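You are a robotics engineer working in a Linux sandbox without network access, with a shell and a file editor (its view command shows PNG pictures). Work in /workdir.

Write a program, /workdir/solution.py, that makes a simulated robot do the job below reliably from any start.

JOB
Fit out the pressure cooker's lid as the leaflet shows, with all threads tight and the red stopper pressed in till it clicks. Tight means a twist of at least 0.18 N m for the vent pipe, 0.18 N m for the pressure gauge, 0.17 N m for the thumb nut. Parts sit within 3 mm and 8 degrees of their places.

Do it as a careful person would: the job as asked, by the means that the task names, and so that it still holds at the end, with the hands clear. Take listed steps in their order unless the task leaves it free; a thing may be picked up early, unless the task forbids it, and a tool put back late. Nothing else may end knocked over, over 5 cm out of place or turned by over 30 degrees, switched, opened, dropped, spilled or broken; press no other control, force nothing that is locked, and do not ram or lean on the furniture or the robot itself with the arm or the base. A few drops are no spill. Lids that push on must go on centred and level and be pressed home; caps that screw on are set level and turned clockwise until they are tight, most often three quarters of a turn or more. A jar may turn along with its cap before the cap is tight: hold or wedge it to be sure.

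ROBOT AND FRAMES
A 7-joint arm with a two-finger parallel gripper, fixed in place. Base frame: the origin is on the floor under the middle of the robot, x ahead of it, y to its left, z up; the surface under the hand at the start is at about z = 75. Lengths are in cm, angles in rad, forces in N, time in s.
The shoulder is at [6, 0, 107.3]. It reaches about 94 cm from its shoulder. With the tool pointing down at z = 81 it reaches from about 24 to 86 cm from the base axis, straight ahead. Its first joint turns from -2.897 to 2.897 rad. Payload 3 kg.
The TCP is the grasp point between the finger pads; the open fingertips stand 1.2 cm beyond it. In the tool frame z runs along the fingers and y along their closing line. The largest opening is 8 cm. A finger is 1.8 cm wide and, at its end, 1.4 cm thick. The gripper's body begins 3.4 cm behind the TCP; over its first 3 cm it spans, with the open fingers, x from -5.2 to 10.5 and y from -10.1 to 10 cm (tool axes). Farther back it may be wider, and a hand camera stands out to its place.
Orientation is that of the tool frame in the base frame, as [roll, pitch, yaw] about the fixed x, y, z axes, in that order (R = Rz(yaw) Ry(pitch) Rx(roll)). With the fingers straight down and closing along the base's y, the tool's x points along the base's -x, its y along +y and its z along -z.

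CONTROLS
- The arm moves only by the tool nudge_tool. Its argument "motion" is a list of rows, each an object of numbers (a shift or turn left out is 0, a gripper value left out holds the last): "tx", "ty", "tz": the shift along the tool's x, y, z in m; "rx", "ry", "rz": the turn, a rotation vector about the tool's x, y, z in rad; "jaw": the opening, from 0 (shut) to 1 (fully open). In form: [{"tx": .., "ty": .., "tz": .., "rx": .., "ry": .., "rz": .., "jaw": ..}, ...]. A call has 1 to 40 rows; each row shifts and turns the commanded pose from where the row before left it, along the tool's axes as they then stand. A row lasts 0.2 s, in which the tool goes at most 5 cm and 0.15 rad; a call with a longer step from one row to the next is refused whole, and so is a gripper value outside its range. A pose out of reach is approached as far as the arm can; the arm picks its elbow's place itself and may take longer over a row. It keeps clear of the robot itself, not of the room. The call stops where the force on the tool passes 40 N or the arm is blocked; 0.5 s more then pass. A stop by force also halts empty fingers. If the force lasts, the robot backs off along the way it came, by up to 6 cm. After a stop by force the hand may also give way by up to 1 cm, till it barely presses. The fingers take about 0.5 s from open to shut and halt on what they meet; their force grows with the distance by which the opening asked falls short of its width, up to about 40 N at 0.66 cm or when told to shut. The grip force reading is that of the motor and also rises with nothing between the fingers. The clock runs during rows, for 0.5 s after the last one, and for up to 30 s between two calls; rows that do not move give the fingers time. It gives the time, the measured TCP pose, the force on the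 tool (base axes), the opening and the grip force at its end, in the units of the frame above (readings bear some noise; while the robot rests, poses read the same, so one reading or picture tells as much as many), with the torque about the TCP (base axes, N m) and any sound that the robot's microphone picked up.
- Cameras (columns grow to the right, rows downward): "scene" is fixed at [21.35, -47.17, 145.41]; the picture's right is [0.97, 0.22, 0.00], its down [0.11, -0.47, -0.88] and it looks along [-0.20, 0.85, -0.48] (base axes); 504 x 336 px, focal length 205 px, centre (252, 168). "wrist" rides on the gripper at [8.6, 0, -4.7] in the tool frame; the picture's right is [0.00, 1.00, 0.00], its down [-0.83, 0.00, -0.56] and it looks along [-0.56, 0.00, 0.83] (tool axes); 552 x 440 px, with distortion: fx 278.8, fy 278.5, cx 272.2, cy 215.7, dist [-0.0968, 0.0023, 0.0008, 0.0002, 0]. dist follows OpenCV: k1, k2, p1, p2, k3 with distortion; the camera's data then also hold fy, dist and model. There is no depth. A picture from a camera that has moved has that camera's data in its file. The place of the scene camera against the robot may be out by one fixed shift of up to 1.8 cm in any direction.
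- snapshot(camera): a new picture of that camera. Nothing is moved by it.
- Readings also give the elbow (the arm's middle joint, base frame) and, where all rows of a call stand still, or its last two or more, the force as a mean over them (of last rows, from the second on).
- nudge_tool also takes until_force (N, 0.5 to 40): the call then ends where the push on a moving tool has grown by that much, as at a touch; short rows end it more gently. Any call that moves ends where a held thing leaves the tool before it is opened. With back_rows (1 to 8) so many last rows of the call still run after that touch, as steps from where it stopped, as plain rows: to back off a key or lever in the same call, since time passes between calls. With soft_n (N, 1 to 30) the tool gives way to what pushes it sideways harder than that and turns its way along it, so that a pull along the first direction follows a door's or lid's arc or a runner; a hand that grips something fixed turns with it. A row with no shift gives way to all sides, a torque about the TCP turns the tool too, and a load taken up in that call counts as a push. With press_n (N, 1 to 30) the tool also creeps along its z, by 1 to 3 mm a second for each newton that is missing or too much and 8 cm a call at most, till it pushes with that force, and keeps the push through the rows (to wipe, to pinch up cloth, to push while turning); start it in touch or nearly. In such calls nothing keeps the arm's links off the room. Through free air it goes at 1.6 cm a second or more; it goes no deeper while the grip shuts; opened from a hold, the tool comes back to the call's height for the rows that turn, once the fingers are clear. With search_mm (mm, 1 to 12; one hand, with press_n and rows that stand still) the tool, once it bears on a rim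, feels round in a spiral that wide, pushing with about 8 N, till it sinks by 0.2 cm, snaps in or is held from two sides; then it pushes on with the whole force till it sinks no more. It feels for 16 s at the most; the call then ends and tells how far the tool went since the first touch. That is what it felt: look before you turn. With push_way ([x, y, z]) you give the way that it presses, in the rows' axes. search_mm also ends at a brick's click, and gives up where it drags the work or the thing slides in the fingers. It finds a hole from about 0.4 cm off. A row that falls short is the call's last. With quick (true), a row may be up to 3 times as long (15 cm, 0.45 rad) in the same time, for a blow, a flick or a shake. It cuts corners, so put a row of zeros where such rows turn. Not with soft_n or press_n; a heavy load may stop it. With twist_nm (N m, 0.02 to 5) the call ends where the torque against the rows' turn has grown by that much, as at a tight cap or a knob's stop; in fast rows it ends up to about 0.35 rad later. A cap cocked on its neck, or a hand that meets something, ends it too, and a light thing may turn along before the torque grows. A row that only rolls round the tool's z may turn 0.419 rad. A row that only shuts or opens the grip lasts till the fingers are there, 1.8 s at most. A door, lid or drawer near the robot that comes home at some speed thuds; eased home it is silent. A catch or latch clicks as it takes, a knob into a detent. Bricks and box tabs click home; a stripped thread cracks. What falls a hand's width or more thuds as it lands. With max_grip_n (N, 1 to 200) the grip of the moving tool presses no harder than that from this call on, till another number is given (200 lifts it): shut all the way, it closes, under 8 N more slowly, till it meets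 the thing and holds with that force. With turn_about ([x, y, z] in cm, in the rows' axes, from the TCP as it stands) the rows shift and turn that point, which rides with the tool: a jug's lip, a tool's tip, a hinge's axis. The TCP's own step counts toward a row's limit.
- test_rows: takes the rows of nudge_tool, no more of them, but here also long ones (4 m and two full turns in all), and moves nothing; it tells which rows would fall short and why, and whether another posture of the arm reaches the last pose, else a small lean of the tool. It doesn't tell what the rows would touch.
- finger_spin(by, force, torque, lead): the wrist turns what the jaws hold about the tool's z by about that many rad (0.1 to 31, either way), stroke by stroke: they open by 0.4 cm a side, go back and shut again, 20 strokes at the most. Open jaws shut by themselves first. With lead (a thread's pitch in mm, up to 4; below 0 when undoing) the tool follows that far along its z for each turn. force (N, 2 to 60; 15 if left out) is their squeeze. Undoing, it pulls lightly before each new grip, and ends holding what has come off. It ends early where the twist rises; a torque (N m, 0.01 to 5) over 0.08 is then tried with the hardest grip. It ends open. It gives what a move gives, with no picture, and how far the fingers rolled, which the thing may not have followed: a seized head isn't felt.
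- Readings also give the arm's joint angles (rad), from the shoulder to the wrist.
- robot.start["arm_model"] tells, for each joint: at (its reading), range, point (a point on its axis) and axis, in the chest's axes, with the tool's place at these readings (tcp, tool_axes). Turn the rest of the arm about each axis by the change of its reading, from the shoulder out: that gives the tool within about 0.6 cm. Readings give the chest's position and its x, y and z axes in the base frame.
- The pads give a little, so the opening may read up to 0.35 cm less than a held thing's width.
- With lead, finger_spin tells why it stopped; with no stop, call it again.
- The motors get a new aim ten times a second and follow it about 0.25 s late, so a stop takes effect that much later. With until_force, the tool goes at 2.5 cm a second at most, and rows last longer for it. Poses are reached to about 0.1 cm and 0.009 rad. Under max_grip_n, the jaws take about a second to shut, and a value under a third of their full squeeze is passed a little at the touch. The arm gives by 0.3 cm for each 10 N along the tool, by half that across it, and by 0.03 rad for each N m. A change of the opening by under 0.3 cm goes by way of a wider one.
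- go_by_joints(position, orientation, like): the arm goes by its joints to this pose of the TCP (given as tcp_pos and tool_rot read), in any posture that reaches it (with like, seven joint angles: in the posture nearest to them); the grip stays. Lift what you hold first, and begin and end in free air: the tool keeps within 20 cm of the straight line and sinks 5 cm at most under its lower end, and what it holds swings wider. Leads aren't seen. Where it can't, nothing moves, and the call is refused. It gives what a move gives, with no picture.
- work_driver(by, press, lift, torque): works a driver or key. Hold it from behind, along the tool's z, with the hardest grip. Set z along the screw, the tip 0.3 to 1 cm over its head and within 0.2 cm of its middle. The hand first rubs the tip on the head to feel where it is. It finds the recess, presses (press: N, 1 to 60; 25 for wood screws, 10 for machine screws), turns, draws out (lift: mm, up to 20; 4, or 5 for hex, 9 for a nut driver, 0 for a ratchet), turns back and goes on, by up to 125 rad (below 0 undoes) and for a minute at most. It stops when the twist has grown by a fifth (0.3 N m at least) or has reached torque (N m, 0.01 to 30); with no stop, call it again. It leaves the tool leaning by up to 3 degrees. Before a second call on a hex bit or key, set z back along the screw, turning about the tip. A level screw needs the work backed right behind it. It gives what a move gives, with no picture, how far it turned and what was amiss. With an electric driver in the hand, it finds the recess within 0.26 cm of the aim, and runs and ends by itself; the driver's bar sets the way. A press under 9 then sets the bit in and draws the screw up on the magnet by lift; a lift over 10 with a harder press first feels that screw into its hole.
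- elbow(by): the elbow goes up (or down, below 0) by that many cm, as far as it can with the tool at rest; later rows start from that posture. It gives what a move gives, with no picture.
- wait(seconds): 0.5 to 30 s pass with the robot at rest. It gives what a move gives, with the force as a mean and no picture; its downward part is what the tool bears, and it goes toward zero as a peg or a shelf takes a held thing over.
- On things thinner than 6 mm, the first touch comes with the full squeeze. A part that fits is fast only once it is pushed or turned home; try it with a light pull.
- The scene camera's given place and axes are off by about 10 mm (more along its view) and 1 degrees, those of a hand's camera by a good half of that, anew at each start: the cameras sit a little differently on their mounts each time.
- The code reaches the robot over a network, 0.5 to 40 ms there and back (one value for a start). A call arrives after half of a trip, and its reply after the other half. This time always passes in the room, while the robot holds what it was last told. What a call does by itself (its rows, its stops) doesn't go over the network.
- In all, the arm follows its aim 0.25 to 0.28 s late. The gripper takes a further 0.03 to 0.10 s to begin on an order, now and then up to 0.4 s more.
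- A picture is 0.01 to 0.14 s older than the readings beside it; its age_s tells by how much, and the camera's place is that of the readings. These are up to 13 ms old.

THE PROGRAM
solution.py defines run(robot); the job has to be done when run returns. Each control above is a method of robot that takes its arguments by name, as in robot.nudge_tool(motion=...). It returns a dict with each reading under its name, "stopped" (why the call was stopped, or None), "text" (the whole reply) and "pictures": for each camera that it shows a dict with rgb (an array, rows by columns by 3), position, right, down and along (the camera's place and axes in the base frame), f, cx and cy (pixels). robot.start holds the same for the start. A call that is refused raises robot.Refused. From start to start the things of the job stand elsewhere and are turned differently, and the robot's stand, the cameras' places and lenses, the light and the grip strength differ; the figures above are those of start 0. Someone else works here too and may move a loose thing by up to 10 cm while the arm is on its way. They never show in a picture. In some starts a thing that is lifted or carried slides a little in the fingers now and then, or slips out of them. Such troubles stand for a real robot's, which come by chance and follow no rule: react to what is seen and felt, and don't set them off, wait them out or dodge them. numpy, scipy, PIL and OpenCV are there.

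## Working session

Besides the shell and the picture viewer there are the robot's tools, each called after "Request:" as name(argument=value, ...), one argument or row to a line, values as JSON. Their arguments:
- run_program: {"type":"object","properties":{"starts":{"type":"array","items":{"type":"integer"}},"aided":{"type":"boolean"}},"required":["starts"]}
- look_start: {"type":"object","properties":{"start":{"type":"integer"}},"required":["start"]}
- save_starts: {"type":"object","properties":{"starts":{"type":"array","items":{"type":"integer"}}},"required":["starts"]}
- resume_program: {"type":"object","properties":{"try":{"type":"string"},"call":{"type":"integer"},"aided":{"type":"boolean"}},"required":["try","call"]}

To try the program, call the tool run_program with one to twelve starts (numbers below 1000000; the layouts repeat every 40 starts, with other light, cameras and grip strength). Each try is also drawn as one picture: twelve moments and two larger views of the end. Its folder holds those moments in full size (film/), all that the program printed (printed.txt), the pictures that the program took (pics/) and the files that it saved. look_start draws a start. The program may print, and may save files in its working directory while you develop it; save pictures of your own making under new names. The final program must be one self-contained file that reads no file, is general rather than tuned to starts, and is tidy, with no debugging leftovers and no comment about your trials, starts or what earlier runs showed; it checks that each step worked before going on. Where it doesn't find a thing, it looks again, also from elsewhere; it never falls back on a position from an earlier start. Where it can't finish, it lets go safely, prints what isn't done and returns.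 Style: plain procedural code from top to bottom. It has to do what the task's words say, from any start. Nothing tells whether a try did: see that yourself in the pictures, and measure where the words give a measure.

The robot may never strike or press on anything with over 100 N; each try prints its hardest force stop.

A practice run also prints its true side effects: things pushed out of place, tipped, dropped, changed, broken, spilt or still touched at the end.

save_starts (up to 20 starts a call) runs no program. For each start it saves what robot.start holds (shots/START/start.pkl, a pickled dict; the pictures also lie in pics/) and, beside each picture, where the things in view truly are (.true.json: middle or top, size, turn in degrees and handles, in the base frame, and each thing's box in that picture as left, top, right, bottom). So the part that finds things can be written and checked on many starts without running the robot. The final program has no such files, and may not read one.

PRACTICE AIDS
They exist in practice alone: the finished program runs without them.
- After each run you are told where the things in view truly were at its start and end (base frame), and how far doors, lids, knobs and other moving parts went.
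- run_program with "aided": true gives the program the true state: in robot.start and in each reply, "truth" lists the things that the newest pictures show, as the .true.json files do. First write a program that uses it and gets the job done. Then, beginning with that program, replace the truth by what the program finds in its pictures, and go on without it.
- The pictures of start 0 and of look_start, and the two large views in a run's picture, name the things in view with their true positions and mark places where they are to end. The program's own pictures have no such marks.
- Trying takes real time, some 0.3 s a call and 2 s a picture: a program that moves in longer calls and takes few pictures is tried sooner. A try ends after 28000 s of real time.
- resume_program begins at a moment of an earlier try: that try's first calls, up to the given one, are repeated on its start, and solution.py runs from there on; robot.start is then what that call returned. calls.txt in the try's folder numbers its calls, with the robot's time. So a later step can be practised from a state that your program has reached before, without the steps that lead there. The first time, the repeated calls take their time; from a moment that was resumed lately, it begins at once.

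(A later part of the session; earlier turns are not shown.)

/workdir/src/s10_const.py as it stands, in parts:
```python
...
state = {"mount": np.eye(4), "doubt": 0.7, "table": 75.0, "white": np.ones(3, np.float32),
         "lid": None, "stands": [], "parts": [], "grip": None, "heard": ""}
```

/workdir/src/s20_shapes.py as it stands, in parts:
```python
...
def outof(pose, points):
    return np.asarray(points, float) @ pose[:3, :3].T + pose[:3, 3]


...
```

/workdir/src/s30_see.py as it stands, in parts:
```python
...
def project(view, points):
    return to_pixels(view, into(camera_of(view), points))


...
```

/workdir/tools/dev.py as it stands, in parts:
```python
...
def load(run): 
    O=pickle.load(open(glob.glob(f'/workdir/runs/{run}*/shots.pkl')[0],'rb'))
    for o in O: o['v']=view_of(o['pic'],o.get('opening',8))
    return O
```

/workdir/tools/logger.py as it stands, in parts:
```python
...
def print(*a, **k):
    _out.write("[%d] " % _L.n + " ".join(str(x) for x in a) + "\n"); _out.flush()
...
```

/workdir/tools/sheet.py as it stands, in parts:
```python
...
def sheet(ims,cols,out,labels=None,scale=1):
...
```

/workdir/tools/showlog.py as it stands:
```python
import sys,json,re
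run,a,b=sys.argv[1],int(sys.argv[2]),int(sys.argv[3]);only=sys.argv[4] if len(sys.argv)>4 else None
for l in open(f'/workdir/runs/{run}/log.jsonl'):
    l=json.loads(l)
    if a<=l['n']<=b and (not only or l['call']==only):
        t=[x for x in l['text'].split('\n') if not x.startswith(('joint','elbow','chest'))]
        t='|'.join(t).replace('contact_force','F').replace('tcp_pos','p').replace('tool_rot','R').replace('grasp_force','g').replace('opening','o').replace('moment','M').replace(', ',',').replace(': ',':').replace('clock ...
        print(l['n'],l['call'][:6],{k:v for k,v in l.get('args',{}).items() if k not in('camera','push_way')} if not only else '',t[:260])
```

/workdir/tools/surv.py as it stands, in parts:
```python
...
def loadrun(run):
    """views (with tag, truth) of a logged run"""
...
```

```bash
cd /workdir; cp -r runs/017_* data/; python tools/brief.py '017_start13' '017_start15' '017_start34' '017_start1' '017_start7'
```

```text
##### 017_start13
[79] == washer
   [93] gripped 2.34 2.6 [ 0.02 -0.04 0.08]
[165] == gauge
   [185] held gauge 0.31 0.69 [-0. -0.01 -0.06] [-0.01 0.57 0. ]
   [189] felt [0. 0.02 0.57]
   [190] slid to 0.57 [0. 0.02]
[342] == thumb nut
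   [353] grasp (True, False, ([-0.35, 0. , 0.75]), 15, 15, 3.7, ([-2.04, 8.25]))
   [360] set down (([77.92, 9.93, 77.29]), 0, 15, ([-0.88, 4.36]))
[364] == thumb nut
   [389] felt [-0.12 -0.03 0.67]
   [390] slid to 0.67 [-0.12 -0.04]
[477] == thumb nut
   [486] close thumb nut 0.64 [58.49 11.12 76.08] 90.46
   [486] grasp (True, False, ([-0.35, 0. , 0.9 ]), 45, 45, 3.7, ([ 0.53, 14.62]))
   [492] set down (([73.54, 17.77, 77.4 ]), 18, 28, ([-1.25, 2.82]))
[616] == thumb nut
   [625] close thumb nut 0.39 [55.58 25.19 81.2 ] 0.72
   [634] nearby thumb nut 0.27
   [667] surveyed for thumb nut 0.32
   [676] close thumb nut 0.27 [ 95.72 -18.9 76.24] 46.25
   [677] fell short [ 94.27 -20.88 97.36] [ 91.42 -17.37 87.49] [ -1.6 -10.63]
   [678] fell short [ 94.27 -20.88 97.36] [ 91.4 -17.49 87.7 ] [ -1.6 -10.63]
   [679] fell short [ 94.27 -20.88 97.36] [ 91.3 -17.41 87.85] [ -1.6 -10.63]
   [682] fell short [ 91.34 -18.61 97.36] [ 91.18 -17.5 87.94] [ -0.61 -11.42]
   [683] fell short [ 91.34 -18.61 97.36] [ 91.01 -17.48 88.28] [ -0.61 -11.42]
   [684] fell short [ 91.34 -18.61 97.36] [ 90.84 -17.44 88.41] [ -0.61 -11.42]
   [687] fell short [ 91.68 -14.92 97.36] [ 90.67 -17.36 88.65] [ 0.41 -11.53]
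   [688] fell short [ 91.68 -14.92 97.36] [ 90.5 -17.31 88.84] [ 0.41 -11.53]
   [689] fell short [ 91.68 -14.92 97.36] [ 90.35 -17.22 89. ] [ 0.41 -11.53]
   [691] nearby thumb nut 0.39
   [724] surveyed for thumb nut 0.36
   [733] close thumb nut 0.38 [55.59 25.19 81.21] 0.87
   [828] Not done: these parts are not seated and fast: thumb nut, weight.
   [828] END t 1823 cpu 165 clock 1539.9 rss 330 vm
##### 017_start15
[51] == washer
   [72] lid 0.49 [-0.02 -0.03 0. ] 0.05
[110] == vent pipe
   [119] grasp (True, False, ([-0.35, 0. , 0.75]), 22, 23, 4.02, ([-2.29, 3.36]))
   [125] set down (([24.96, 66.99, 77.41]), 0, 23, ([-0.53, 3.54]))
[129] == vent pipe
   [199] twists n=26 max 0.26 borne 0.20
   [228] twists n=25 max 0.25 borne 0.21
[236] == gauge
   [247] close gauge 0.54 [18.87 70.35 76.92] 57.41
   [247] grasp (True, False, ([0. , 0. , 0.25]), 38, 22, 6.18, ([-0.21, 2.07]))
   [253] set down (([24.94, 61.06, 78.58]), 3, 35, ([-2.01, 5.17]))
[312] == stopper
   [330] held stopper 0.17 0.66 [-0.1 0. -0.12] [-0. -0.11 0. ]
   [340] inspect stopper 0.89 [ 0.07 -0.04 0.23] 3.09 0.02
   [342] pressed [ 0.05 -0.08 0.07] heard: snap
[438] == thumb nut
   [546] twists n=27 max 0.20 borne 0.16
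   [571] twists n=21 max 0.24 borne 0.17
   [594] twists n=19 max 0.20 borne 0.15
   [617] twists n=19 max 0.22 borne 0.19
   [639] twists n=18 max 0.24 borne 0.16
   [662] twists n=19 max 0.24 borne 0.20
   [684] twists n=18 max 0.90 borne 0.36
   [693] lid 0.17 [-1.16 -0.61 -0. ] 0.57
[794] == weight
   [804] close weight 0.58 [38.56 56.04 76.55] 87.18
   [804] grasp (True, False, ([-0.35, 0. , 0.75]), 60, 29, 4.6, ([1.45, 5.43]))
   [810] set down (([25.24, 64.16, 78.6 ]), 25, 35, ([-1.94, 5.91]))
[815] == weight
   [863] Done: all parts are seated, the threads are tight and the stopper is home.
   [863] END t 1828 cpu 166 clock 1387.5 rss 334 vm
##### 017_start34
   [51] found lock pin 0.48 [41.91 43.15 76.73]
[169] == gauge
   [188] held gauge 0.37 0.7 [-0.03 0.03 -0.09] [ 0.01 0.88 -0. ]
[223] == stopper
   [241] held stopper 0.43 0.78 [-0.1 0.02 -0.04] [0. 0.18 0. ]
   [252] inspect stopper 0.92 [ 0.01 -0.04 0.22] 0.44 0.0
   [254] pressed [-0.18 0.05 0.06] heard: snap
[261] == lock pin
   [270] close lock pin 0.15 [42.12 43.82 77.17] 64.76
   [279] nearby lock pin 0.65
   [289] close lock pin 0.67 [41.83 48.25 75.83] 89.65
   [289] grasp (False, False, ([ 0. , -0.84, 1. ]), 100, 25, (4.8), ([1.08, 8.95]))
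   [295] set down (([27.86, 58.31, 77.4 ]), 80, 50, ([-0.77, 11.19]))
[300] == lock pin
   [309] close lock pin 0.58 [27.76 58.39 76.53] 78.93
   [309] grasp (True, True, ([0. , 0. , 0.9]), 45, 34, 2.98, ([0.17, 3.53]))
   [318] held lock pin 0.5 0.64 [-0.4 -0. 0.16] [ -0. -18.06 0. ]
   [321] lined up [0.03 0.03 0. ] 0.35
   [325] felt [0.07 0.22 1.26]
   [326] slid to 1.24 [0.07 0.21]
   [327] slid to 1.23 [0.07 0.21]
[365] == handle
   [374] grasp (True, True, ([0. , 0. , 0.25]), 8, 8, 7.9, ([-0.07, 3.89]))
[508] == thumb nut
   [517] grasp (True, False, ([0.35, 0. , 0.9 ]), 22, 23, 3.7, ([-0.55, 0.84]))
   [520] still there 0.13
[520] == thumb nut
   [529] grasp (True, False, ([0.35, 0. , 0.9 ]), 22, 22, 3.7, ([-0.55, 0.85]))
   [532] still there 0.14
   [535] set down (([76.87, 18.93, 77.39]), 0, 22, ([-0.93, 6.18]))
[639] == weight
   [689] Done: all parts are seated, the threads are tight and the stopper is home.
   [689] END t 1579 cpu 178 clock 1260.7 rss 333 vm
##### 017_start1
[164] == gauge
   [183] held gauge 0.44 0.65 [ 0.03 0.02 -0.06] [ 0.01 0.51 -0. ]
[218] == stopper
   [227] close stopper 0.69 [18.52 83.97 76.02] 66.91
   [227] grasp (True, False, ([-0.65, 0. , 0.9 ]), 90, 26, 3.48, ([-3.39, 1.34]))
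   [235] set down (([12.68, 64.88, 78.46]), 40, 50, ([0.71, 3.96]))
[240] == stopper
   [250] close stopper 0.68 [12.02 64.6 76.93] 78.71
   [250] grasp (True, True, ([-0.35, 0. , 0.75]), 52, 26, 3.48, ([1.81, 1.89]))
   [271] inspect stopper 0.92 [0.01 0.03 0.18] 1.95 -0.03
   [273] pressed [0.03 0.11 0.02] heard: snap
[280] == lock pin
   [289] grasp (True, True, ([0. , 0. , 0.75]), 8, 8, 2.98, ([0.22, 3.82]))
   [298] held lock pin 0.6 0.79 [-0.03 0.03 -0.05] [ 0. -4.02 -0. ]
[370] == thumb nut
   [390] lid 0.49 [ 0. -0.01 -0. ] 0.08
   [394] felt [-0.02 0.04 0.61]
   [395] slid to 0.61 [-0.02 0.04]
[565] == weight
   [613] Done: all parts are seated, the threads are tight and the stopper is home.
   [613] END t 1410 cpu 135 clock 1143.0 rss 330 vm
##### 017_start7
[108] == vent pipe
   [127] held vent pipe 0.39 0.53 [-0.06 0.02 -0.03] [ 0.01 -0.93 0. ]
[162] == gauge
   [171] close gauge 0.65 [13.6 72.5 76.85] 57.13
   [171] grasp (True, False, ([0. , 0. , 0.25]), 15, 42, 6.18, ([-0.76, 2.63]))
   [177] set down (([20.93, 67.46, 78.66]), 0, 15, ([-0.87, 8.21]))
[181] == gauge
   [199] held gauge 0.4 0.59 [0.04 0.01 0.02] [0. 2.06 0. ]
[263] == lock pin
   [272] grasp (True, True, ([0. , 0. , 0.75]), 22, 23, 2.98, ([-0. , 2.66]))
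   [281] held lock pin 0.52 0.69 [-0.21 0.02 0.01] [ 0. -6.61 -0. ]
   [288] slid to 0.31 [0.01 0.01]
[456] == thumb nut
   [465] close thumb nut 0.69 [52.53 7.08 76.17] 29.05
   [465] grasp (True, False, ([0. , 0. , 0.9]), 22, 7, 3.7, ([-0.88, 3.16]))
   [471] set down (([57.03, 13.76, 77.36]), 0, 22, ([-0.33, 16.12]))
[573] == weight
   [622] Done: all parts are seated, the threads are tight and the stopper is home.
   [622] END t 1454 cpu 135 clock 1129.2 rss 335 vm
```

```bash
cd /workdir; python tools/brief.py '017_start27' '017_start33' '017_start38' '017_start39' '017_start35'; awk -F'[][]' '$2>=494 && $2<=626' runs/017_start13/notes.txt | grep -v " stroke " | cut -c1-260
```

```text
##### 017_start27
[51] == washer
   [69] held washer 0.33 0.54 [-0.05 -0. -0.06] [0. 3.82 0. ]
[111] == vent pipe
   [120] close vent pipe 0.5 [12.78 35.73 76.1 ] 113.09
   [120] grasp (True, False, ([0. , 0. , 0.6]), 97, 19, 4.02, ([1.77, 1.88]))
   [126] set down (([17.81, 47.63, 77.67]), 48, 50, ([-0.56, 4.61]))
[302] == heat shield
   [321] held heat shield 0.42 0.83 [ 0.02 0.03 -0.15] [0. 0.18 0.02]
[360] == thumb nut
   [450] twists n=6 max 0.10 borne 0.04
[467] == thumb nut
   [478] grasp (True, False, ([0. , 0. , 0.75]), 8, 7, 3.7, ([-0.1 , 2.02]))
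   [481] still there 0.14
[481] == thumb nut
   [490] close thumb nut 0.08 [24.8 22.66 76.05] 76.0
   [502] nearby thumb nut 0.75
   [511] grasp (True, False, ([0. , 0. , 0.75]), 8, 7, 3.7, ([0.11, 2.47]))
   [517] set down (([23.59, 31.48, 76.45]), 0, 8, ([-0.86, 3.26]))
   [518] STOP stopped in row 1: the held thing left the tool; the commanded pose is now the measured one
   [519] grip changed 2.3 0.0 [27.01 21.12 78.99]
[519] == thumb nut
   [528] grasp (True, False, ([0. , 0. , 0.75]), 8, 7, 3.7, ([0.11, 2.94]))
   [534] set down (([23.57, 31.5 , 76.41]), 0, 8, ([-0.86, 3.25]))
[631] == weight
   [640] grasp (True, True, ([0. , 0. , 0.25]), 30, 30, 4.6, ([-1.49, 4.46]))
   [678] Done: all parts are seated, the threads are tight and the stopper is home.
   [678] END t 1596 cpu 179 clock 1266.4 rss 334 vm
##### 017_start33
[81] == washer
   [104] felt [-0.14 -0.01 0.08]
   [105] slid to 0.08 [-0.13 -0.01]
[171] == gauge
   [180] grasp (True, False, ([0. , 0. , 0.6]), 38, 37, 6.18, ([-2.4 , 0.35]))
   [186] set down (([18.85, 71.72, 78.77]), 0, 38, ([-0.99, 2.77]))
[243] == stopper
   [263] held stopper 0.15 0.72 [-0.1 0.01 -0.06] [ 0. 0.18 -0. ]
[360] == thumb nut
   [371] close thumb nut 0.71 [71.03 19.6 76.2 ] 28.1
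   [371] grasp (True, True, ([0. , 0. , 0.75]), 0, 28, 3.7, ([-2.35, 6.1 ]))
[562] == weight
   [610] Done: all parts are seated, the threads are tight and the stopper is home.
   [610] END t 1356 cpu 112 clock 1122.0 rss 335 vm
##### 017_start38
[81] == washer
   [95] gripped 2.33 2.6 [-0.01 -0.04 -0.05]
[109] == vent pipe
   [118] close vent pipe 0.57 [29.91 45.52 76.36] 89.81
   [118] grasp (True, False, ([0. , 0. , 0.6]), 75, 15, 4.02, ([-1.57, 3.64]))
   [125] set down (([20.29, 62.67, 77.42]), 25, 50, ([-0.78, 9.08]))
[368] == thumb nut
   [453] twists n=6 max 0.22 borne 0.05
[580] == weight
   [627] Done: all parts are seated, the threads are tight and the stopper is home.
   [627] END t 1371 cpu 112 clock 1131.6 rss 333 vm
##### 017_start39
[80] == washer
   [104] felt [ 0.01 -0.02 0.1 ]
   [105] slid to 0.1 [ 0.01 -0.01]
[113] == vent pipe
   [189] twists n=31 max 0.25 borne 0.20
   [225] twists n=32 max 0.25 borne 0.20
   [260] twists n=31 max 0.25 borne 0.20
[323] == stopper
   [332] close stopper 0.73 [29.78 48.57 75.96] 68.63
   [332] grasp (True, False, ([-0.35, 0. , 0.75]), 45, 24, 3.48, ([1.07, 6. ]))
   [338] set down (([31.61, 57.38, 77.93]), 13, 32, ([-2.2, 11.8]))
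[343] == stopper
   [362] held stopper 0.16 0.79 [-0.08 0. -0.08] [ 0. -0.31 0. ]
   [366] felt [-0.07 0.05 0.05]
   [367] slid to 0.05 [-0.07 0.05]
[406] == heat shield
   [425] STOP stopped in row 11: the held thing left the tool; the commanded pose is now the measured one
   [426] grip changed 3.16 0.01 [48.32 23.9 84.77]
[426] == heat shield
   [435] close heat shield 0.13 [49.5 24.79 82.79] 81.06
   [444] nearby heat shield 0.68
   [459] STOP stopped in row 6: the held thing left the tool; the commanded pose is now the measured one
   [460] grip changed 3.16 0.0 [55.08 15.76 80.67]
   [460] lift failed [-0.04 -0.1 2.38] 0.0
[460] == heat shield
   [479] held heat shield 0.5 0.8 [0.02 0. 0.3 ] [-0. 2.67 -0.02]
[519] == thumb nut
   [535] grip changed 2.3 0.01 [48.41 9.02 79.65]
   [535] lift failed [-0.02 0.06 2.5 ] 0.01
[535] == thumb nut
   [536] STOP stopped in row 1: the held thing left the tool; the commanded pose is now the measured one
   [536] fell short [48.42 9.04 86.31] [48.39 9.02 79.69] [-1.4 9.37]
   [642] twists n=23 max 0.21 borne 0.16
   [671] twists n=25 max 0.26 borne 0.20
   [694] twists n=19 max 0.20 borne 0.13
   [717] twists n=19 max 0.19 borne 0.19
   [726] lid 0.68 [-0.43 0.09 0. ] -1.08
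[726] == thumb nut
   [737] grasp (True, False, ([0. , 0. , 0.75]), 8, 7, 3.7, ([-0.1 , 2.02]))
   [743] set down (([57.01, 5.94, 77.28]), 0, 8, ([-0.87, 9.32]))
[842] == weight
   [890] Done: all parts are seated, the threads are tight and the stopper is home.
   [890] END t 1828 cpu 157 clock 1437.7 rss 333 vm
##### 017_start35
[109] == vent pipe
   [181] twists n=31 max 0.25 borne 0.20
   [216] twists n=31 max 0.26 borne 0.21
[224] == gauge
   [243] held gauge 0.24 0.34 [-0.33 0. 0.49] [ 0. -10.7 0. ]
   [243] set down (([ 74.03, -26.33, 79.16]), 1, 10, ([-0.68, 4.5 ]))
   [244] STOP stopped in row 12: the held thing left the tool; the commanded pose is now the measured one
   [245] grip changed 4.78 0.0 [ 73.86 -17.89 84.69]
[245] == gauge
   [255] close gauge 0.81 [ 73.11 -17.25 76.81] 6.92
   [255] grasp (True, True, ([0. , 0. , 0.25]), 0, 7, 6.18, ([-2.33, 9.91]))
   [266] held gauge 0.42 0.55 [ 0.13 0.03 -0.05] [ 0.02 1.68 -0. ]
[330] == lock pin
   [339] grasp (True, True, ([-0.35, 0. , 0.75]), 45, 45, 2.98, ([-2.04, 2.04]))
   [349] held lock pin 0.66 0.8 [-0.72 0.01 -0.5 ] [ 0. -15.34 0. ]
   [349] set down (([ 71.72, -28.72, 79.29]), 10, 50, ([-0.98, 5.41]))
[354] == lock pin
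   [374] held lock pin 0.49 0.79 [-0.09 0.02 -0.14] [ 0. -2.16 0. ]
[415] == handle
   [433] held handle 0.46 0.61 [-0.07 0.03 -0.04] [0. 0.28 0.03]
[443] == thumb nut
   [511] stroke 29.0 [-0.18 -0.11 -0.07] [-8.8, -2.9, 1.2] 0.05 2.09 False
   [529] twists n=6 max 0.05 borne 0.02
   [558] twists n=25 max 0.22 borne 0.16
   [568] twists n=6 max 0.23 borne 0.05
   [578] twists n=6 max 0.22 borne 0.01
   [602] twists n=20 max 0.22 borne 0.19
   [628] twists n=22 max 0.22 borne 0.19
   [644] twists n=12 max 0.25 borne 0.21
   [653] lid 0.67 [-0.35 -0.13 -0. ] -0.17
[760] == weight
   [808] Done: all parts are seated, the threads are tight and the stopper is home.
   [808] END t 1639 cpu 119 clock 1297.2 rss 333 vm
[494] put at [-0.01 -0.1   0.02]
[496] ===== thumb nut t 1162 clock 933.1
[506] close thumb nut 0.68 [74.12 18.29 76.52] 0.51
[506] grasp (True, True, array([0. , 0. , 0.6]), 0, 0, 3.7, array([-0.79,  9.26]))
[509] still there 0.69
[511] gripped 2.23 2.3 [-0.02  0.03  0.01]
[516] held thumb nut 0.53 0.54 [-0.15 -0.01  0.08] [-0.   -2.83  0.  ]
[516] lid 0.61 [-0.07 -0.1  -0.  ] -0.01
[516] lined up [-0.12 -0.03  0.  ] 0.02
[518] slid to 0.03 [-0.05 -0.  ]
[616] lid 0.64 [0.01 0.08 0.  ] 0.15
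[616] inspect thumb nut 0.64 [-0.07  0.01  0.03] 1.55 -0.01
[616] ===== thumb nut t 1470 clock 1165.4
[625] close thumb nut 0.39 [55.58 25.19 81.2 ] 0.72
```

```bash
cd /workdir; export OMP_NUM_THREADS=1 OPENBLAS_NUM_THREADS=1; python tools/showlog.py 017_start13 516 532 | cut -c1-220; cat > /tmp/a.py <<'E'
exec(open('/workdir/tools/surv.py').read())
debug=lambda *a:None
ims=[];lab=[]
V,T,arm=loadrun('/workdir/data/017_start13')
state.update(pickle.load(open(f'/workdir/data/017_start13/state_0477.pkl','rb')))
def crop(v,p,sc=5,size=330):
    im=(255*(v['rgb']/255.)**.6).astype(np.uint8);u=project(v,np.array(p,float)[None])[0]
    return cv2.resize(cv2.getRectSubPix(im,(size//sc,size//sc),tuple(map(float,u))),None,fx=sc,fy=sc,interpolation=cv2.INTER_CUBIC)
for v in V:
    n=v['n']
    if 477<n<=490: ims.append(crop(v,[58.49,11.12,76.08],4,360));lab.append(n)
    if 496<n<=509: ims.append(crop(v,[74.12,18.29,76.52],4,360));lab.append(n)
    if n==516: ims.append(crop(v,outof(v['tool'],[0,0,.6]),3,360));lab.append(n)
    if 365<n<=378: ims.append(crop(v,[77.6,9.9,76.5],4,360));lab.append(n)
sheet(ims,4,'/workdir/v/a.png',lab)
for v in V:
    if v['n'] in (480,500): print([t for t in v['truth'] if 'nut' in t['name']])
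E
python /tmp/a.py
```

```text
516 snapsh {} taken
517 nudge_ {'motion': 4, 'until_force': 3} 971.1|p:[55.55,25.14,83.61]|R:[-3.14,0.0,-0.159]|F:[-1.1,0.1,-0.7]|M:[0.0,0.01,0.0]|o:2.22|g:25.8
518 nudge_ {'motion': 12, 'until_force': 4, 'soft_n': 1} 974.0|p:[55.53,25.1,81.82]|R:[-3.14,-0.002,-0.159]|F:[-0.6,0.6,-0.7]|M:[0.0,-0.01,0.0]|o:2.22|g:25.8
519 nudge_ {'motion': 10, 'twist_nm': 0.15} 976.6|p:[55.54,25.13,81.81]|R:[3.138,-0.003,-1.237]|F:[1.2,0.0,0.2]|M:[-0.03,0.01,-0.05]|o:2.22|g:25.5
520 nudge_ {'motion': 1} 977.5|p:[55.55,25.11,81.73]|R:[-3.141,0.004,-1.237]|F:[0.0,-0.1,0.0]|mF:[0.06,0.05,0.44]|M:[-0.01,-0.02,0.0]|o:3.22|g:0.2
521 nudge_ {'motion': 7, 'until_force': 6} 979.4|p:[55.52,25.12,84.68]|R:[-3.141,0.004,-1.237]|F:[0.5,-0.3,-0.4]|M:[0.0,0.0,0.04]|o:3.22|g:0.1
522 nudge_ {'motion': 7} 981.4|p:[55.55,25.19,85.19]|R:[3.14,0.0,-0.758]|F:[0.0,-0.8,-0.2]|M:[0.0,-0.01,-0.01]|o:3.22|g:0.1
523 nudge_ {'motion': 8, 'until_force': 4} 983.5|p:[55.49,25.09,82.25]|R:[3.14,0.0,-0.758]|F:[0.7,0.0,0.6]|M:[0.0,0.01,-0.01]|o:3.22|g:0.1
524 nudge_ {'motion': 4} 984.9|p:[55.55,25.17,82.14]|R:[3.14,-0.002,-0.059]|F:[-0.7,0.2,-0.3]|M:[0.0,-0.04,0.0]|o:3.22|g:0.0
525 nudge_ {'motion': 6, 'twist_nm': 0.13, 'max_grip_n': 39.130434782608695} 987.2|p:[55.62,25.1,82.24]|R:[3.137,0.003,-1.513]|F:[-0.4,-0.7,0.7]|M:[0.0,0.03,0.02]|o:2.15|g:38.8
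526 nudge_ {'motion': 6} 989.2|p:[55.64,25.09,82.24]|R:[-3.14,0.007,-0.054]|F:[-0.1,0.2,0.0]|M:[-0.02,0.02,-0.02]|o:3.21|g:0.1
527 nudge_ {'motion': 6, 'twist_nm': 0.13, 'max_grip_n': 39.130434782608695} 991.3|p:[55.55,25.05,82.2]|R:[3.14,0.0,-1.511]|F:[1.2,1.6,0.6]|M:[0.02,-0.02,0.03]|o:2.18|g:39.8
528 nudge_ {'motion': 6} 993.0|p:[55.53,25.18,82.08]|R:[-3.142,-0.004,-0.063]|F:[0.2,-0.2,-0.4]|M:[-0.01,-0.01,-0.04]|o:3.18|g:0.1
529 nudge_ {'motion': 6, 'twist_nm': 0.13, 'max_grip_n': 39.130434782608695} 995.1|p:[55.61,25.12,82.07]|R:[-3.14,0.003,-1.513]|F:[0.3,0.9,2.7]|M:[-0.09,0.04,0.0]|o:2.19|g:38.0
530 nudge_ {'motion': 6} 997.1|p:[55.54,25.03,82.17]|R:[3.138,0.003,-0.058]|F:[-0.6,-0.5,-0.3]|M:[0.02,0.0,0.0]|o:3.21|g:0.0
531 nudge_ {'motion': 6, 'twist_nm': 0.13, 'max_grip_n': 39.130434782608695} 999.8|p:[55.55,25.14,82.16]|R:[3.14,0.003,-1.51]|F:[-0.1,0.5,5.7]|M:[0.05,-0.04,0.02]|o:2.16|g:38.5
532 nudge_ {'motion': 6} 1002.9|p:[55.48,25.16,82.12]|R:[3.14,-0.002,-0.063]|F:[-0.6,0.4,-0.8]|M:[0.0,-0.02,0.01]|o:3.18|g:0.1
[{'name': 'thumb nut', 'centre': [46.8, 33.8, 81.2], 'size': [2.3, 2.3, 1.4], 'yaw': -108.0, 'tilt': 0, 'foot_top_z': [80.5, 81.9]}, {'name': 'thumb nut', 'centre': [58.5, 11.1, 76.1], 'size': [2.3, 2.3, 1.4], 'yaw': 40.0, 'tilt': 90, 'foot_top_z': [74.6, 77.6]}]
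```

View /workdir/v/a.png

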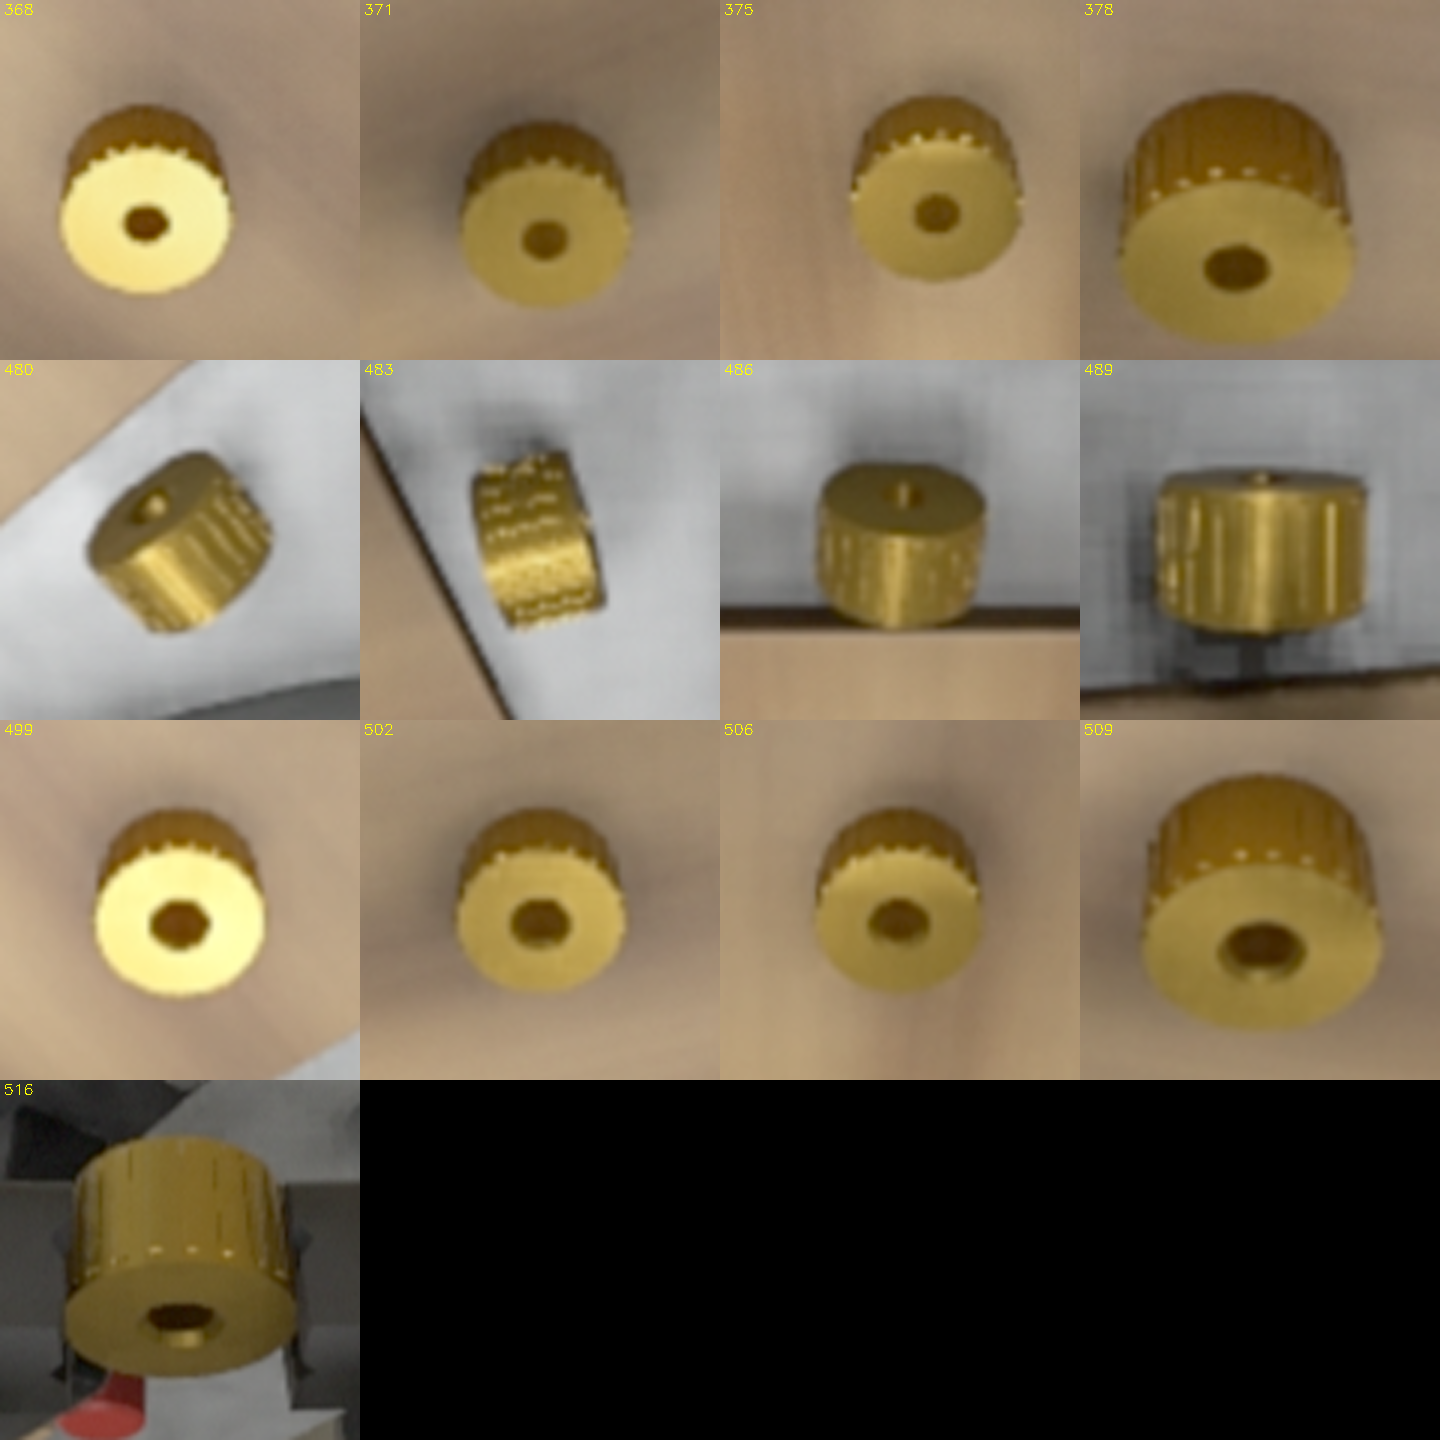

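```bash
cd /workdir; for r in 017_start15 017_start35 017_start39 016_start8 017_start1 017_start33 017_start38; do echo "## $r grip $(python tools/showlog.py $r 100 900 | grep -o 'g:[0-9.]*' | cut -c3- | sort -n | tail -1)"; awk '/=====/{c=$3} /twists/{if(c=="thumb")print}' data/$r/notes.txt | tr -s ' ' | sed 's/0\././g' | cut -c1-200 | head -9; done; for d in data/01[67]*; do awk '/=====/{c=$3} /slid to/{if(c=="thumb")printf "%s ",$4}' $d/notes.txt; echo -n "| "; done
```

```text
## 017_start15 grip 22.1
[546] twists [-.03 -.03 .14 .14 .17 .2 .13 -.02 .2 .01 .05 .14 .15 .12 .19 .17 .12 .18 .15 .19 .09 .15 .02 .13 .01 -.01 -.03] .16
[571] twists [ .24 .18 .1 .16 .18 .14 .07 .09 .08 -.06 -.06 -.02 -.06 .18 .13 .13 .21 .2 .1 .09 .12] .17
[594] twists [-.03 -.1 .14 .2 .12 .09 .17 .18 .07 .1 .05 . -.03 -.1 .1 .14 .18 .07 .15] .15
[617] twists [ .01 -.03 -.11 .22 .18 .07 .18 .17 .18 .05 .1 .04 -.05 -.02 -.08 .22 .15 .16 .22] .19
[639] twists [-.05 -.01 -.09 .14 .24 .19 .13 .1 .14 .08 .07 .04 .02 .03 -.07 .1 .18 .21] .16
[662] twists [-.02 -.1 -.13 .13 .14 .22 .18 .22 .16 .07 .13 .06 .08 -.03 -.01 -.05 -.16 .21 .24] .2
[684] twists [ .02 -.03 -.08 -.03 .2 .21 .19 .16 .2 .2 .21 .15 .1 .1 .1 .13 .58 .9 ] .36
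[786] twists [ .02 .02 -.02 -.13 .28 .24 .27 .21] .25
## 017_start35 grip 20.8
[529] twists [ .01 .01 .05 .02 .03 -.06] .02
[558] twists [ .04 .15 .15 .1 .06 .2 .13 .07 .19 .12 .2 .14 .18 .1 .15 .01 .14 .18 .11 .11 -.03 -.02 -.01 . .22] .16
[568] twists [ .01 .1 .05 -.11 .05 .23] .05
[578] twists [ .09 .01 .01 -.06 -.03 .22] .01
[602] twists [ .13 .12 .04 .05 -.03 .01 -.04 .12 .14 .22 .22 .18 .14 .05 .09 .08 -.03 -.07 -.02 -.09] .19
[628] twists [ .12 .11 .04 .1 . .01 -.02 -.1 .21 .22 .22 .11 .15 .15 .09 .11 .17 .09 .05 .07 -.02 -.04] .19
[644] twists [ .11 .16 .03 .06 .01 .05 -.06 -.08 .2 .25 .21 .21] .21
[752] twists [ .15 .17 .21 .17 .15 .1 .12 .12 .08 .1 .02 . -.07 .26 .34 .31 .25] .29
## 017_start39 grip 22.0
[642] twists [.04 .08 .07 .1 .15 .17 .08 .15 .09 .12 .21 .14 .15 .17 .14 .16 .17 .1 .11 .08 .06 .08 . ] .16
[671] twists [ .2 .14 .18 .2 .17 .16 .13 .15 .15 .12 .08 .11 .05 .09 -.05 -.04 .09 .26 .18 .14 .23 .15 .08 .13 .09] .2
[694] twists [-.07 -.02 .15 .2 .1 .1 .12 .06 .06 .08 .06 -.08 -.05 .13 .14 .09 .16 .14 .06] .13
[717] twists [-.03 -.18 .15 .17 .19 .15 .12 .08 .09 .04 .04 .02 -.05 -.09 .16 .19 .18 .19 .19] .19
[834] twists [-.03 .06 .25 .25 .24 .24] .24
## 016_start8 grip 27.8
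[823] twists [ .04 .06 .06 .05 -.03 .05] .05
[851] twists [ .23 .02 .05 .13 .14 .13 .08 .09 . -.01 -.04 .05 .19 .13 .18 .18 .21 .16 .19 .29 .23 .09 .08 .17] .21
[877] twists [-.02 -.09 .02 .19 .26 .14 .2 .19 .22 .19 .14 .05 .11 .09 .07 -.01 -.05 -.1 .18 .23 .24 .22] .22
[902] twists [ .05 -.04 -.07 -.12 .19 .21 .27 .24 .15 .2 .22 .11 .15 .07 .12 .04 -.03 -.06 -.03 -.13 .22] .22
[912] twists [ .04 .01 -.04 -.07 -.14 .18] .0
[922] twists [ .03 -.03 -.01 -.03 -.04 .16] .0
[936] twists [ .14 .07 .08 . -.08 -.09 .24 .18 .26 .3 ] .24
[1058] twists [ .04 -.06 -.08 .11 .2 .32 .29] .23
## 017_start1 grip 40.6
[468] twists [.13 .06 .15 .07 .14 .12 .12 .08 .22 .27 .2 .23] .22
[557] twists [.25 .27 .29 .4 ] .28
## 017_start33 grip 34.9
[463] twists [-.03 -.04 .08 .13 .16 .15 .13 .19 .2 .2 .16 .26 .24 .22 .14 .34] .23
[554] twists [.33 .27 .21 .26] .26
## 017_start38 grip 36.7
[453] twists [ .1 .05 .05 -.04 .03 .22] .05
[472] twists [ .23 .17 .11 .09 .11 .06 .1 .05 .02 .01 -.05 .23 .19 .22 .28] .22
[571] twists [-.07 -.07 .12 .2 .22 .35 .31] .26
0.68 1.21 0.58 | 0.64 0.64 | 0.62 | 0.61 0.67 | 1.29 1.2 0.6 0.64 | 0.64 0.66 | 1.31 1.27 0.61 1.22 0.61 | 1.33 1.29 0.67 0.03 | 1.23 0.65 1.3 0.64 | 0.67 0.62 | 0.57 0.62 | 1.29 0.62 0.61 | 0.62 0.64 | 0.61 1.23 0.61 | 1.26 0.6 0.59 | 0.67 0.63 | 
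```

```bash
cd /workdir; python tools/showlog.py 017_start15 660 686 | cut -c1-200; awk -F'[][]' '$2>=440 && $2<=700' runs/017_start15/notes.txt | grep -v twists | tail -24 | cut -c1-120
```

```text
660 nudge_ {'motion': 1} 1046.6|p:[39.62,40.64,82.12]|R:[3.137,-0.002,-1.264]|F:[-5.3,-5.3,0.1]|M:[-0.14,-0.08,-0.16]|o:2.13|g:21.4
661 nudge_ {'motion': 1} 1047.3|p:[39.66,40.65,82.12]|R:[3.14,-0.003,-1.353]|F:[-0.1,-2.4,-1.0]|M:[0.0,-0.01,0.21]|o:2.09|g:21.1
662 nudge_ {'motion': 1} 1048.1|p:[39.69,40.66,82.14]|R:[3.14,-0.003,-1.391]|F:[0.3,-0.4,-1.1]|M:[-0.05,-0.07,0.24]|o:2.1|g:21.2
663 nudge_ {'motion': 6} 1050.0|p:[39.84,40.74,82.09]|R:[3.142,-0.002,-0.094]|F:[-0.1,-0.4,-0.2]|M:[0.02,0.02,0.0]|o:3.19|g:0.1
664 nudge_ {'motion': 6, 'twist_nm': 0.13, 'max_grip_n': 39.130434782608695} 1051.7|p:[39.78,40.69,82.05]|R:[-3.14,0.002,-0.651]|F:[-2.7,-0.5,1.1]|M:[0.04,0.0,0.09]|o:2.15|g:21.1|stopped in row 5:the 
665 nudge_ {'motion': 4} 1053.7|p:[39.89,40.71,82.21]|R:[-3.14,-0.002,-0.095]|F:[0.2,-0.2,0.2]|M:[0.02,0.0,-0.03]|o:3.24|g:0.1
666 nudge_ {'motion': 1, 'max_grip_n': 200} 1054.6|p:[39.87,40.77,82.11]|R:[-3.141,0.0,-0.103]|F:[-1.2,1.8,4.1]|mF:[-0.14,1.64,1.25]|M:[-0.03,0.07,0.0]|o:2.25|g:20.8
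667 nudge_ {'motion': 1} 1055.3|p:[39.88,40.7,82.11]|R:[-3.141,0.0,-0.203]|F:[-1.7,-0.8,2.9]|M:[-0.06,0.09,0.02]|o:2.25|g:20.9
668 nudge_ {'motion': 1} 1056.0|p:[39.87,40.65,82.11]|R:[3.138,0.0,-0.305]|F:[-1.8,-3.9,-0.2]|M:[0.05,0.09,-0.03]|o:2.2|g:21.5
669 nudge_ {'motion': 1} 1056.8|p:[39.85,40.63,82.12]|R:[3.141,-0.007,-0.405]|F:[-3.1,-4.3,3.3]|M:[-0.02,0.09,-0.08]|o:2.12|g:20.7
670 nudge_ {'motion': 1} 1057.5|p:[39.8,40.6,82.12]|R:[3.14,0.002,-0.501]|F:[-3.4,-6.4,2.4]|M:[0.01,0.03,-0.03]|o:2.05|g:20.9
671 nudge_ {'motion': 1} 1058.2|p:[39.84,40.52,82.12]|R:[3.14,-0.002,-0.592]|F:[-4.4,-7.0,4.2]|M:[-0.01,0.1,0.2]|o:2.08|g:20.9
672 nudge_ {'motion': 1} 1059.0|p:[39.84,40.52,82.1]|R:[3.14,0.002,-0.634]|F:[-1.8,-8.4,5.1]|M:[-0.06,0.1,0.21]|o:2.12|g:21.3
673 nudge_ {'motion': 1} 1059.7|p:[39.85,40.58,82.1]|R:[3.136,0.002,-0.674]|F:[3.2,-4.2,0.0]|M:[-0.05,-0.05,0.19]|o:2.12|g:21.5
674 nudge_ {'motion': 1} 1060.4|p:[39.85,40.56,82.1]|R:[3.14,-0.002,-0.714]|F:[-1.5,-7.9,4.5]|M:[-0.06,0.05,0.16]|o:2.16|g:20.8
675 nudge_ {'motion': 1} 1061.1|p:[39.84,40.55,82.1]|R:[3.138,-0.005,-0.754]|F:[0.9,-6.7,2.3]|M:[-0.04,0.07,0.2]|o:2.17|g:21.4
676 nudge_ {'motion': 1} 1061.9|p:[39.83,40.53,82.1]|R:[-3.14,-0.007,-0.794]|F:[1.2,-10.1,7.3]|M:[-0.14,0.0,0.2]|o:2.21|g:21.3
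677 nudge_ {'motion': 1} 1062.6|p:[39.8,40.52,82.1]|R:[-3.14,0.0,-0.834]|F:[2.2,-5.4,-0.7]|M:[-0.08,-0.02,0.21]|o:2.19|g:21.1
678 nudge_ {'motion': 1} 1063.3|p:[39.8,40.53,82.09]|R:[3.138,-0.001,-0.872]|F:[-5.0,-10.0,4.1]|M:[0.0,0.04,0.15]|o:2.21|g:20.9
679 nudge_ {'motion': 1} 1064.0|p:[39.8,40.55,82.09]|R:[-3.14,-0.007,-0.918]|F:[0.4,-4.3,-0.3]|M:[-0.09,-0.02,0.1]|o:2.21|g:21.0
680 nudge_ {'motion': 1} 1064.8|p:[39.79,40.63,82.1]|R:[3.14,-0.005,-0.96]|F:[-2.9,-9.3,1.5]|M:[-0.02,0.02,0.1]|o:2.21|g:20.7
681 nudge_ {'motion': 1} 1065.5|p:[39.85,40.43,82.07]|R:[3.137,-0.003,-1.06]|F:[-2.4,-9.7,3.9]|M:[-0.01,0.08,0.1]|o:2.01|g:21.0
682 nudge_ {'motion': 1} 1066.2|p:[39.89,40.49,82.08]|R:[-3.142,-0.002,-1.159]|F:[-1.4,-8.7,1.2]|M:[-0.07,-0.02,0.13]|o:1.77|g:21.2
683 nudge_ {'motion': 1} 1067.0|p:[39.87,40.57,82.09]|R:[3.138,-0.01,-1.18]|F:[-2.2,-5.1,0.1]|M:[-0.37,-0.28,0.58]|o:1.77|g:21.2
684 nudge_ {'motion': 1} 1067.7|p:[39.83,40.65,82.07]|R:[3.14,-0.014,-1.208]|F:[1.4,-3.1,0.9]|M:[-0.43,0.07,0.9]|o:1.83|g:21.3
685 nudge_ {'motion': 5} 1069.4|p:[39.93,40.85,82.26]|R:[-3.139,-0.003,-0.106]|F:[4.0,4.4,0.2]|M:[-0.01,-0.08,-0.43]|o:3.9|g:14.5
686 nudge_ {'motion': 7, 'until_force': 6} 1070.4|p:[39.8,40.75,82.29]|R:[-3.14,-0.002,-0.114]|F:[-1.1,-0.8,0.4]|M:[0.03,0.0,-0.33]|o:3.79|g:12.0|stopped in row 2:FORCE
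[485] stroke 12.6 [-0.02 -0.03  0.06] [-1.1, 0.2, 2.8] -0.01 2.24 False
[487] stroke 14.0 [-0.03  0.   -0.04] [0.9, -0.4, 0.0] 0.01 2.25 False
[489] stroke 15.4 [-0.04 -0.04 -0.08] [-0.2, -1.4, -0.2] -0.06 2.12 False
[491] stroke 16.8 [-0.03 -0.06 -0.01] [-0.4, 0.4, 0.6] -0.01 2.2 False
[493] stroke 18.2 [-0.05 -0.01 -0.08] [-3.2, -1.8, 0.2] 0.01 2.23 False
[495] stroke 19.6 [-0.02 -0.1  -0.05] [-2.2, -5.7, 1.1] 0.02 2.23 False
[497] stroke 21.0 [-0.04 -0.07 -0.12] [-3.7, -3.1, 0.0] 0.04 2.1 False
[499] stroke 22.4 [-0.08 -0.12  0.02] [-2.2, -4.6, 0.7] -0.01 2.11 False
[501] stroke 23.8 [-0.07 -0.07 -0.01] [-3.0, -3.3, -0.3] 0.03 2.05 False
[503] stroke 25.2 [-0.06  0.   -0.05] [-1.2, -3.8, -0.3] -0.05 2.08 False
[505] stroke 26.6 [-0.08 -0.09 -0.03] [-2.5, -5.0, 1.2] 0.03 2.1 False
[507] stroke 28.0 [-0.08 -0.07 -0.03] [-0.8, -0.6, 0.1] -0.01 2.09 False
[509] stroke 29.4 [-0.08 -0.06 -0.04] [-2.5, -5.8, 0.9] -0.02 2.1 False
[511] stroke 30.8 [-0.08 -0.03 -0.06] [-2.0, -2.9, -0.2] 0.02 2.17 False
[513] stroke 32.2 [-0.09 -0.06 -0.05] [-5.3, -1.5, 0.4] 0.03 2.15 False
[515] stroke 33.6 [-0.09 -0.16 -0.04] [-3.3, -4.4, 0.4] 0.01 2.21 False
[517] stroke 35.0 [-0.09 -0.04 -0.04] [-0.1, -0.6, 0.7] 0.03 2.09 True
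[548] stroke 36.4 [-0.05  0.01 -0.07] [-2.7, 0.4, -0.5] 0.0 2.09 True
[573] stroke 37.8 [ 0.01  0.05 -0.11] [3.7, 1.4, 0.2] 0.16 2.15 True
[596] stroke 39.2 [-0.02  0.1   0.04] [3.4, 0.9, 1.0] 0.15 2.14 True
[619] stroke 40.6 [-0.03 -0.04 -0.18] [0.0, 0.4, 4.6] 0.17 2.13 True
[641] stroke 42.0 [ 0.02  0.01 -0.08] [-1.0, 0.2, 5.4] 0.14 2.1 True
[664] stroke 43.4 [-0.01 -0.06 -0.1 ] [-2.7, -0.5, 1.1] 0.09 2.15 True
[693] lid 0.17 [-1.16 -0.61 -0.  ] 0.57
```

```bash
cd /workdir; cat tools/x_twist.py; ls data/017_start15/state*; python tools/showlog.py 017_start15 511 520 | cut -c1-200; grep -n "strokes" data/017_start15/notes.txt; head -c 1500 runs/014_start10/notes.txt
```

```text
def truth(robot,name):
    r=robot.snapshot(camera='wrist');return [(t['centre'][2],t['yaw'],t['tilt']) for t in r['truth'] if t['name']==name]
def mz(robot,n=4):
    return np.mean([robot.nudge_tool(motion=[{}])['moment'][2] for _ in range(n)])
def run(robot):
    note(robot.start);print(robot.start['text'])
    N='vent pipe'
    print(truth(robot,N))
    for grip in (200,15):
      for k in range(2):
        set_jaws(robot,0,max_grip_n=grip)
        for j in range(7):
            r=act(robot,'nudge_tool',motion=[dict(rz=.1)]*2)
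            print(grip,k,j,r['moment'],r['contact_force'],r['grasp_force'],r['opening'],r['tcp_pos'][2],round(r['tool_rot'][2],3),truth(robot,N),[l for l in r['text'].split('\n') if 'heard' in l])
        set_jaws(robot,3.8)
        r=act(robot,'nudge_tool',motion=[dict(rz=-.35)]*4);print('back',r['clock'],r['moment'],truth(robot,N))
data/017_start15/state_0051.pkl
data/017_start15/state_0082.pkl
data/017_start15/state_0110.pkl
data/017_start15/state_0129.pkl
data/017_start15/state_0236.pkl
data/017_start15/state_0258.pkl
data/017_start15/state_0312.pkl
data/017_start15/state_0349.pkl
data/017_start15/state_0377.pkl
data/017_start15/state_0408.pkl
data/017_start15/state_0438.pkl
data/017_start15/state_0702.pkl
data/017_start15/state_0794.pkl
data/017_start15/state_0815.pkl
511 nudge_ {'motion': 6, 'twist_nm': 0.13, 'max_grip_n': 39.130434782608695} 903.9|p:[39.71,40.72,82.09]|R:[3.142,0.002,-1.506]|F:[-2.0,-2.9,-0.2]|M:[-0.04,0.03,0.02]|o:2.17|g:21.1
512 nudge_ {'motion': 6} 905.9|p:[39.75,40.71,82.15]|R:[-3.136,-0.002,-0.099]|F:[0.3,0.0,-0.3]|M:[0.0,0.01,0.01]|o:3.21|g:0.2
513 nudge_ {'motion': 6, 'twist_nm': 0.13, 'max_grip_n': 39.130434782608695} 907.8|p:[39.7,40.69,82.1]|R:[3.138,0.003,-1.512]|F:[-5.3,-1.5,0.4]|M:[-0.02,0.01,0.03]|o:2.15|g:21.6
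514 nudge_ {'motion': 6} 910.1|p:[39.86,40.77,82.15]|R:[3.14,0.0,-0.101]|F:[0.2,-0.3,-0.4]|M:[0.0,0.04,-0.02]|o:3.25|g:0.1
515 nudge_ {'motion': 6, 'twist_nm': 0.13, 'max_grip_n': 39.130434782608695} 912.1|p:[39.7,40.59,82.11]|R:[3.136,0.0,-1.504]|F:[-3.3,-4.4,0.4]|M:[-0.02,-0.03,0.01]|o:2.21|g:21.0
516 nudge_ {'motion': 6} 914.4|p:[39.86,40.71,82.12]|R:[3.138,-0.002,-0.096]|F:[0.4,0.3,-0.4]|M:[-0.04,0.0,0.01]|o:3.23|g:0.1
517 nudge_ {'motion': 6, 'twist_nm': 0.13, 'max_grip_n': 39.130434782608695} 916.5|p:[39.7,40.71,82.11]|R:[3.14,0.004,-1.183]|F:[-0.1,-0.6,0.7]|M:[-0.06,-0.03,0.03]|o:2.09|g:21.1|stopped in row 6:the 
518 nudge_ {'motion': 5} 918.2|p:[39.84,40.72,82.11]|R:[3.142,0.002,-0.096]|F:[0.3,-0.4,0.3]|M:[0.0,0.03,0.01]|o:3.2|g:0.1
519 nudge_ {'motion': 1, 'max_grip_n': 200} 919.2|p:[39.82,40.7,82.1]|R:[3.142,0.002,-0.098]|F:[-1.0,-1.2,-0.5]|mF:[-0.58,-0.11,0.31]|M:[0.08,0.04,-0.07]|o:2.22|g:21.0
520 nudge_ {'motion': 1} 919.9|p:[39.81,40.69,82.1]|R:[3.142,0.003,-0.197]|F:[-0.3,-1.0,-1.0]|M:[-0.03,-0.01,-0.03]|o:2.19|g:21.4
35:[110] strokes -2.27 2.95
65:[236] strokes -2.27 2.95
141:[438] strokes -2.17 1.4
194:[702] strokes -2.47 1.45
[0] clock: 371.2
tcp_pos: [57.94, 9.8, 81.6]
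tool_rot: [-3.138, -0.002, -1.423]
contact_force: [0.0, -0.1, 0.4]
moment: [0.04, 0.01, 0.01]
opening: 3.9
grasp_force: 0.1
joint angles: [-0.176, 0.424, 0.333, 2.285, -0.307, 0.469, -1.314]
elbow: [26.28, -1.1, 132.87]
joints allow a turn about the tool's z of: [4.363, -2.793]
chest position: [-0.01, 0.02, 107.31]
chest axes: [[1.0, 0.0, 0.0], [0.0, 1.0, 0.0], [0.0, 0.0, 1.0]]
[1] [(81.7, 41.0, 0)]
[4] 200 0 0 [0.02, 0.01, -0.01] [0.6, 0.1, 0.2] 36.0 2.48 81.54 -1.627 [(81.7, 29.0, 0)] []
[6] 200 0 1 [-0.01, -0.07, -0.03] [-3.3, -0.3, 1.4] 36.0 2.48 81.54 -1.831 [(81.7, 17.0, 0)] []
[8] 200 0 2 [0.0, -0.07, 0.03] [-2.1, -0.8, 0.2] 36.0 2.48 81.53 -2.028 [(81.7, 6.0, 0)] []
[10] 200 0 3 [-0.02, 0.01, 0.05] [-0.2, 0.0, 0.0] 35.9 2.48 81.53 -2.227 [(81.7, -5.0, 0)] []
[12] 200 0 4 [0.0, -0.02, 0.31] [0.9, -1.6, 0.6] 35.3 2.48 81.53 -2.419 [(81.7, -16.0, 0)] []
[14] 200 0 5 [-0.18, -0.06, 0.14] [0.1, 0.8, -0.7] 35.9 2.51 81.55 -2.62 [(81.7, -18.0, 0)] []
[16] 200 0 6 [-0.08, -0.03, 0.05] [1.2, -2.9, -0.6] 36.7 2.52 81.6 -2.829 [(81.7, -18.0, 0)] []
[19] back 382.8 [0.01, -0.04, 0.01] [(81.7, -18.0, 0)]
[22] 200 1 0 [0.04, 0.1, 0.19] [-2.3, 0.1, 0.4] 36.0 2.49 81.59 -1.62 [(81.7, -18.0, 0)] []
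[24] 200 1 1 [0.06, 0.14, 0.24] [-1.1, 0.1, -0.2] 35.8 2.51 81.59 -1.82 [(81.7, -19.0, 0)] []
[26] 200 1 2 [-0.01, 0.03, 0.11] [-6.0, -1.3, 2.7] 36.3 2.5 81.64 -2.026 [(81.7, -19.0, 0)] []
[28] 200 1 3 [-0.04, -0.03, 0.21] [-0.3, 2.6, 3.3] 35.9 2
```

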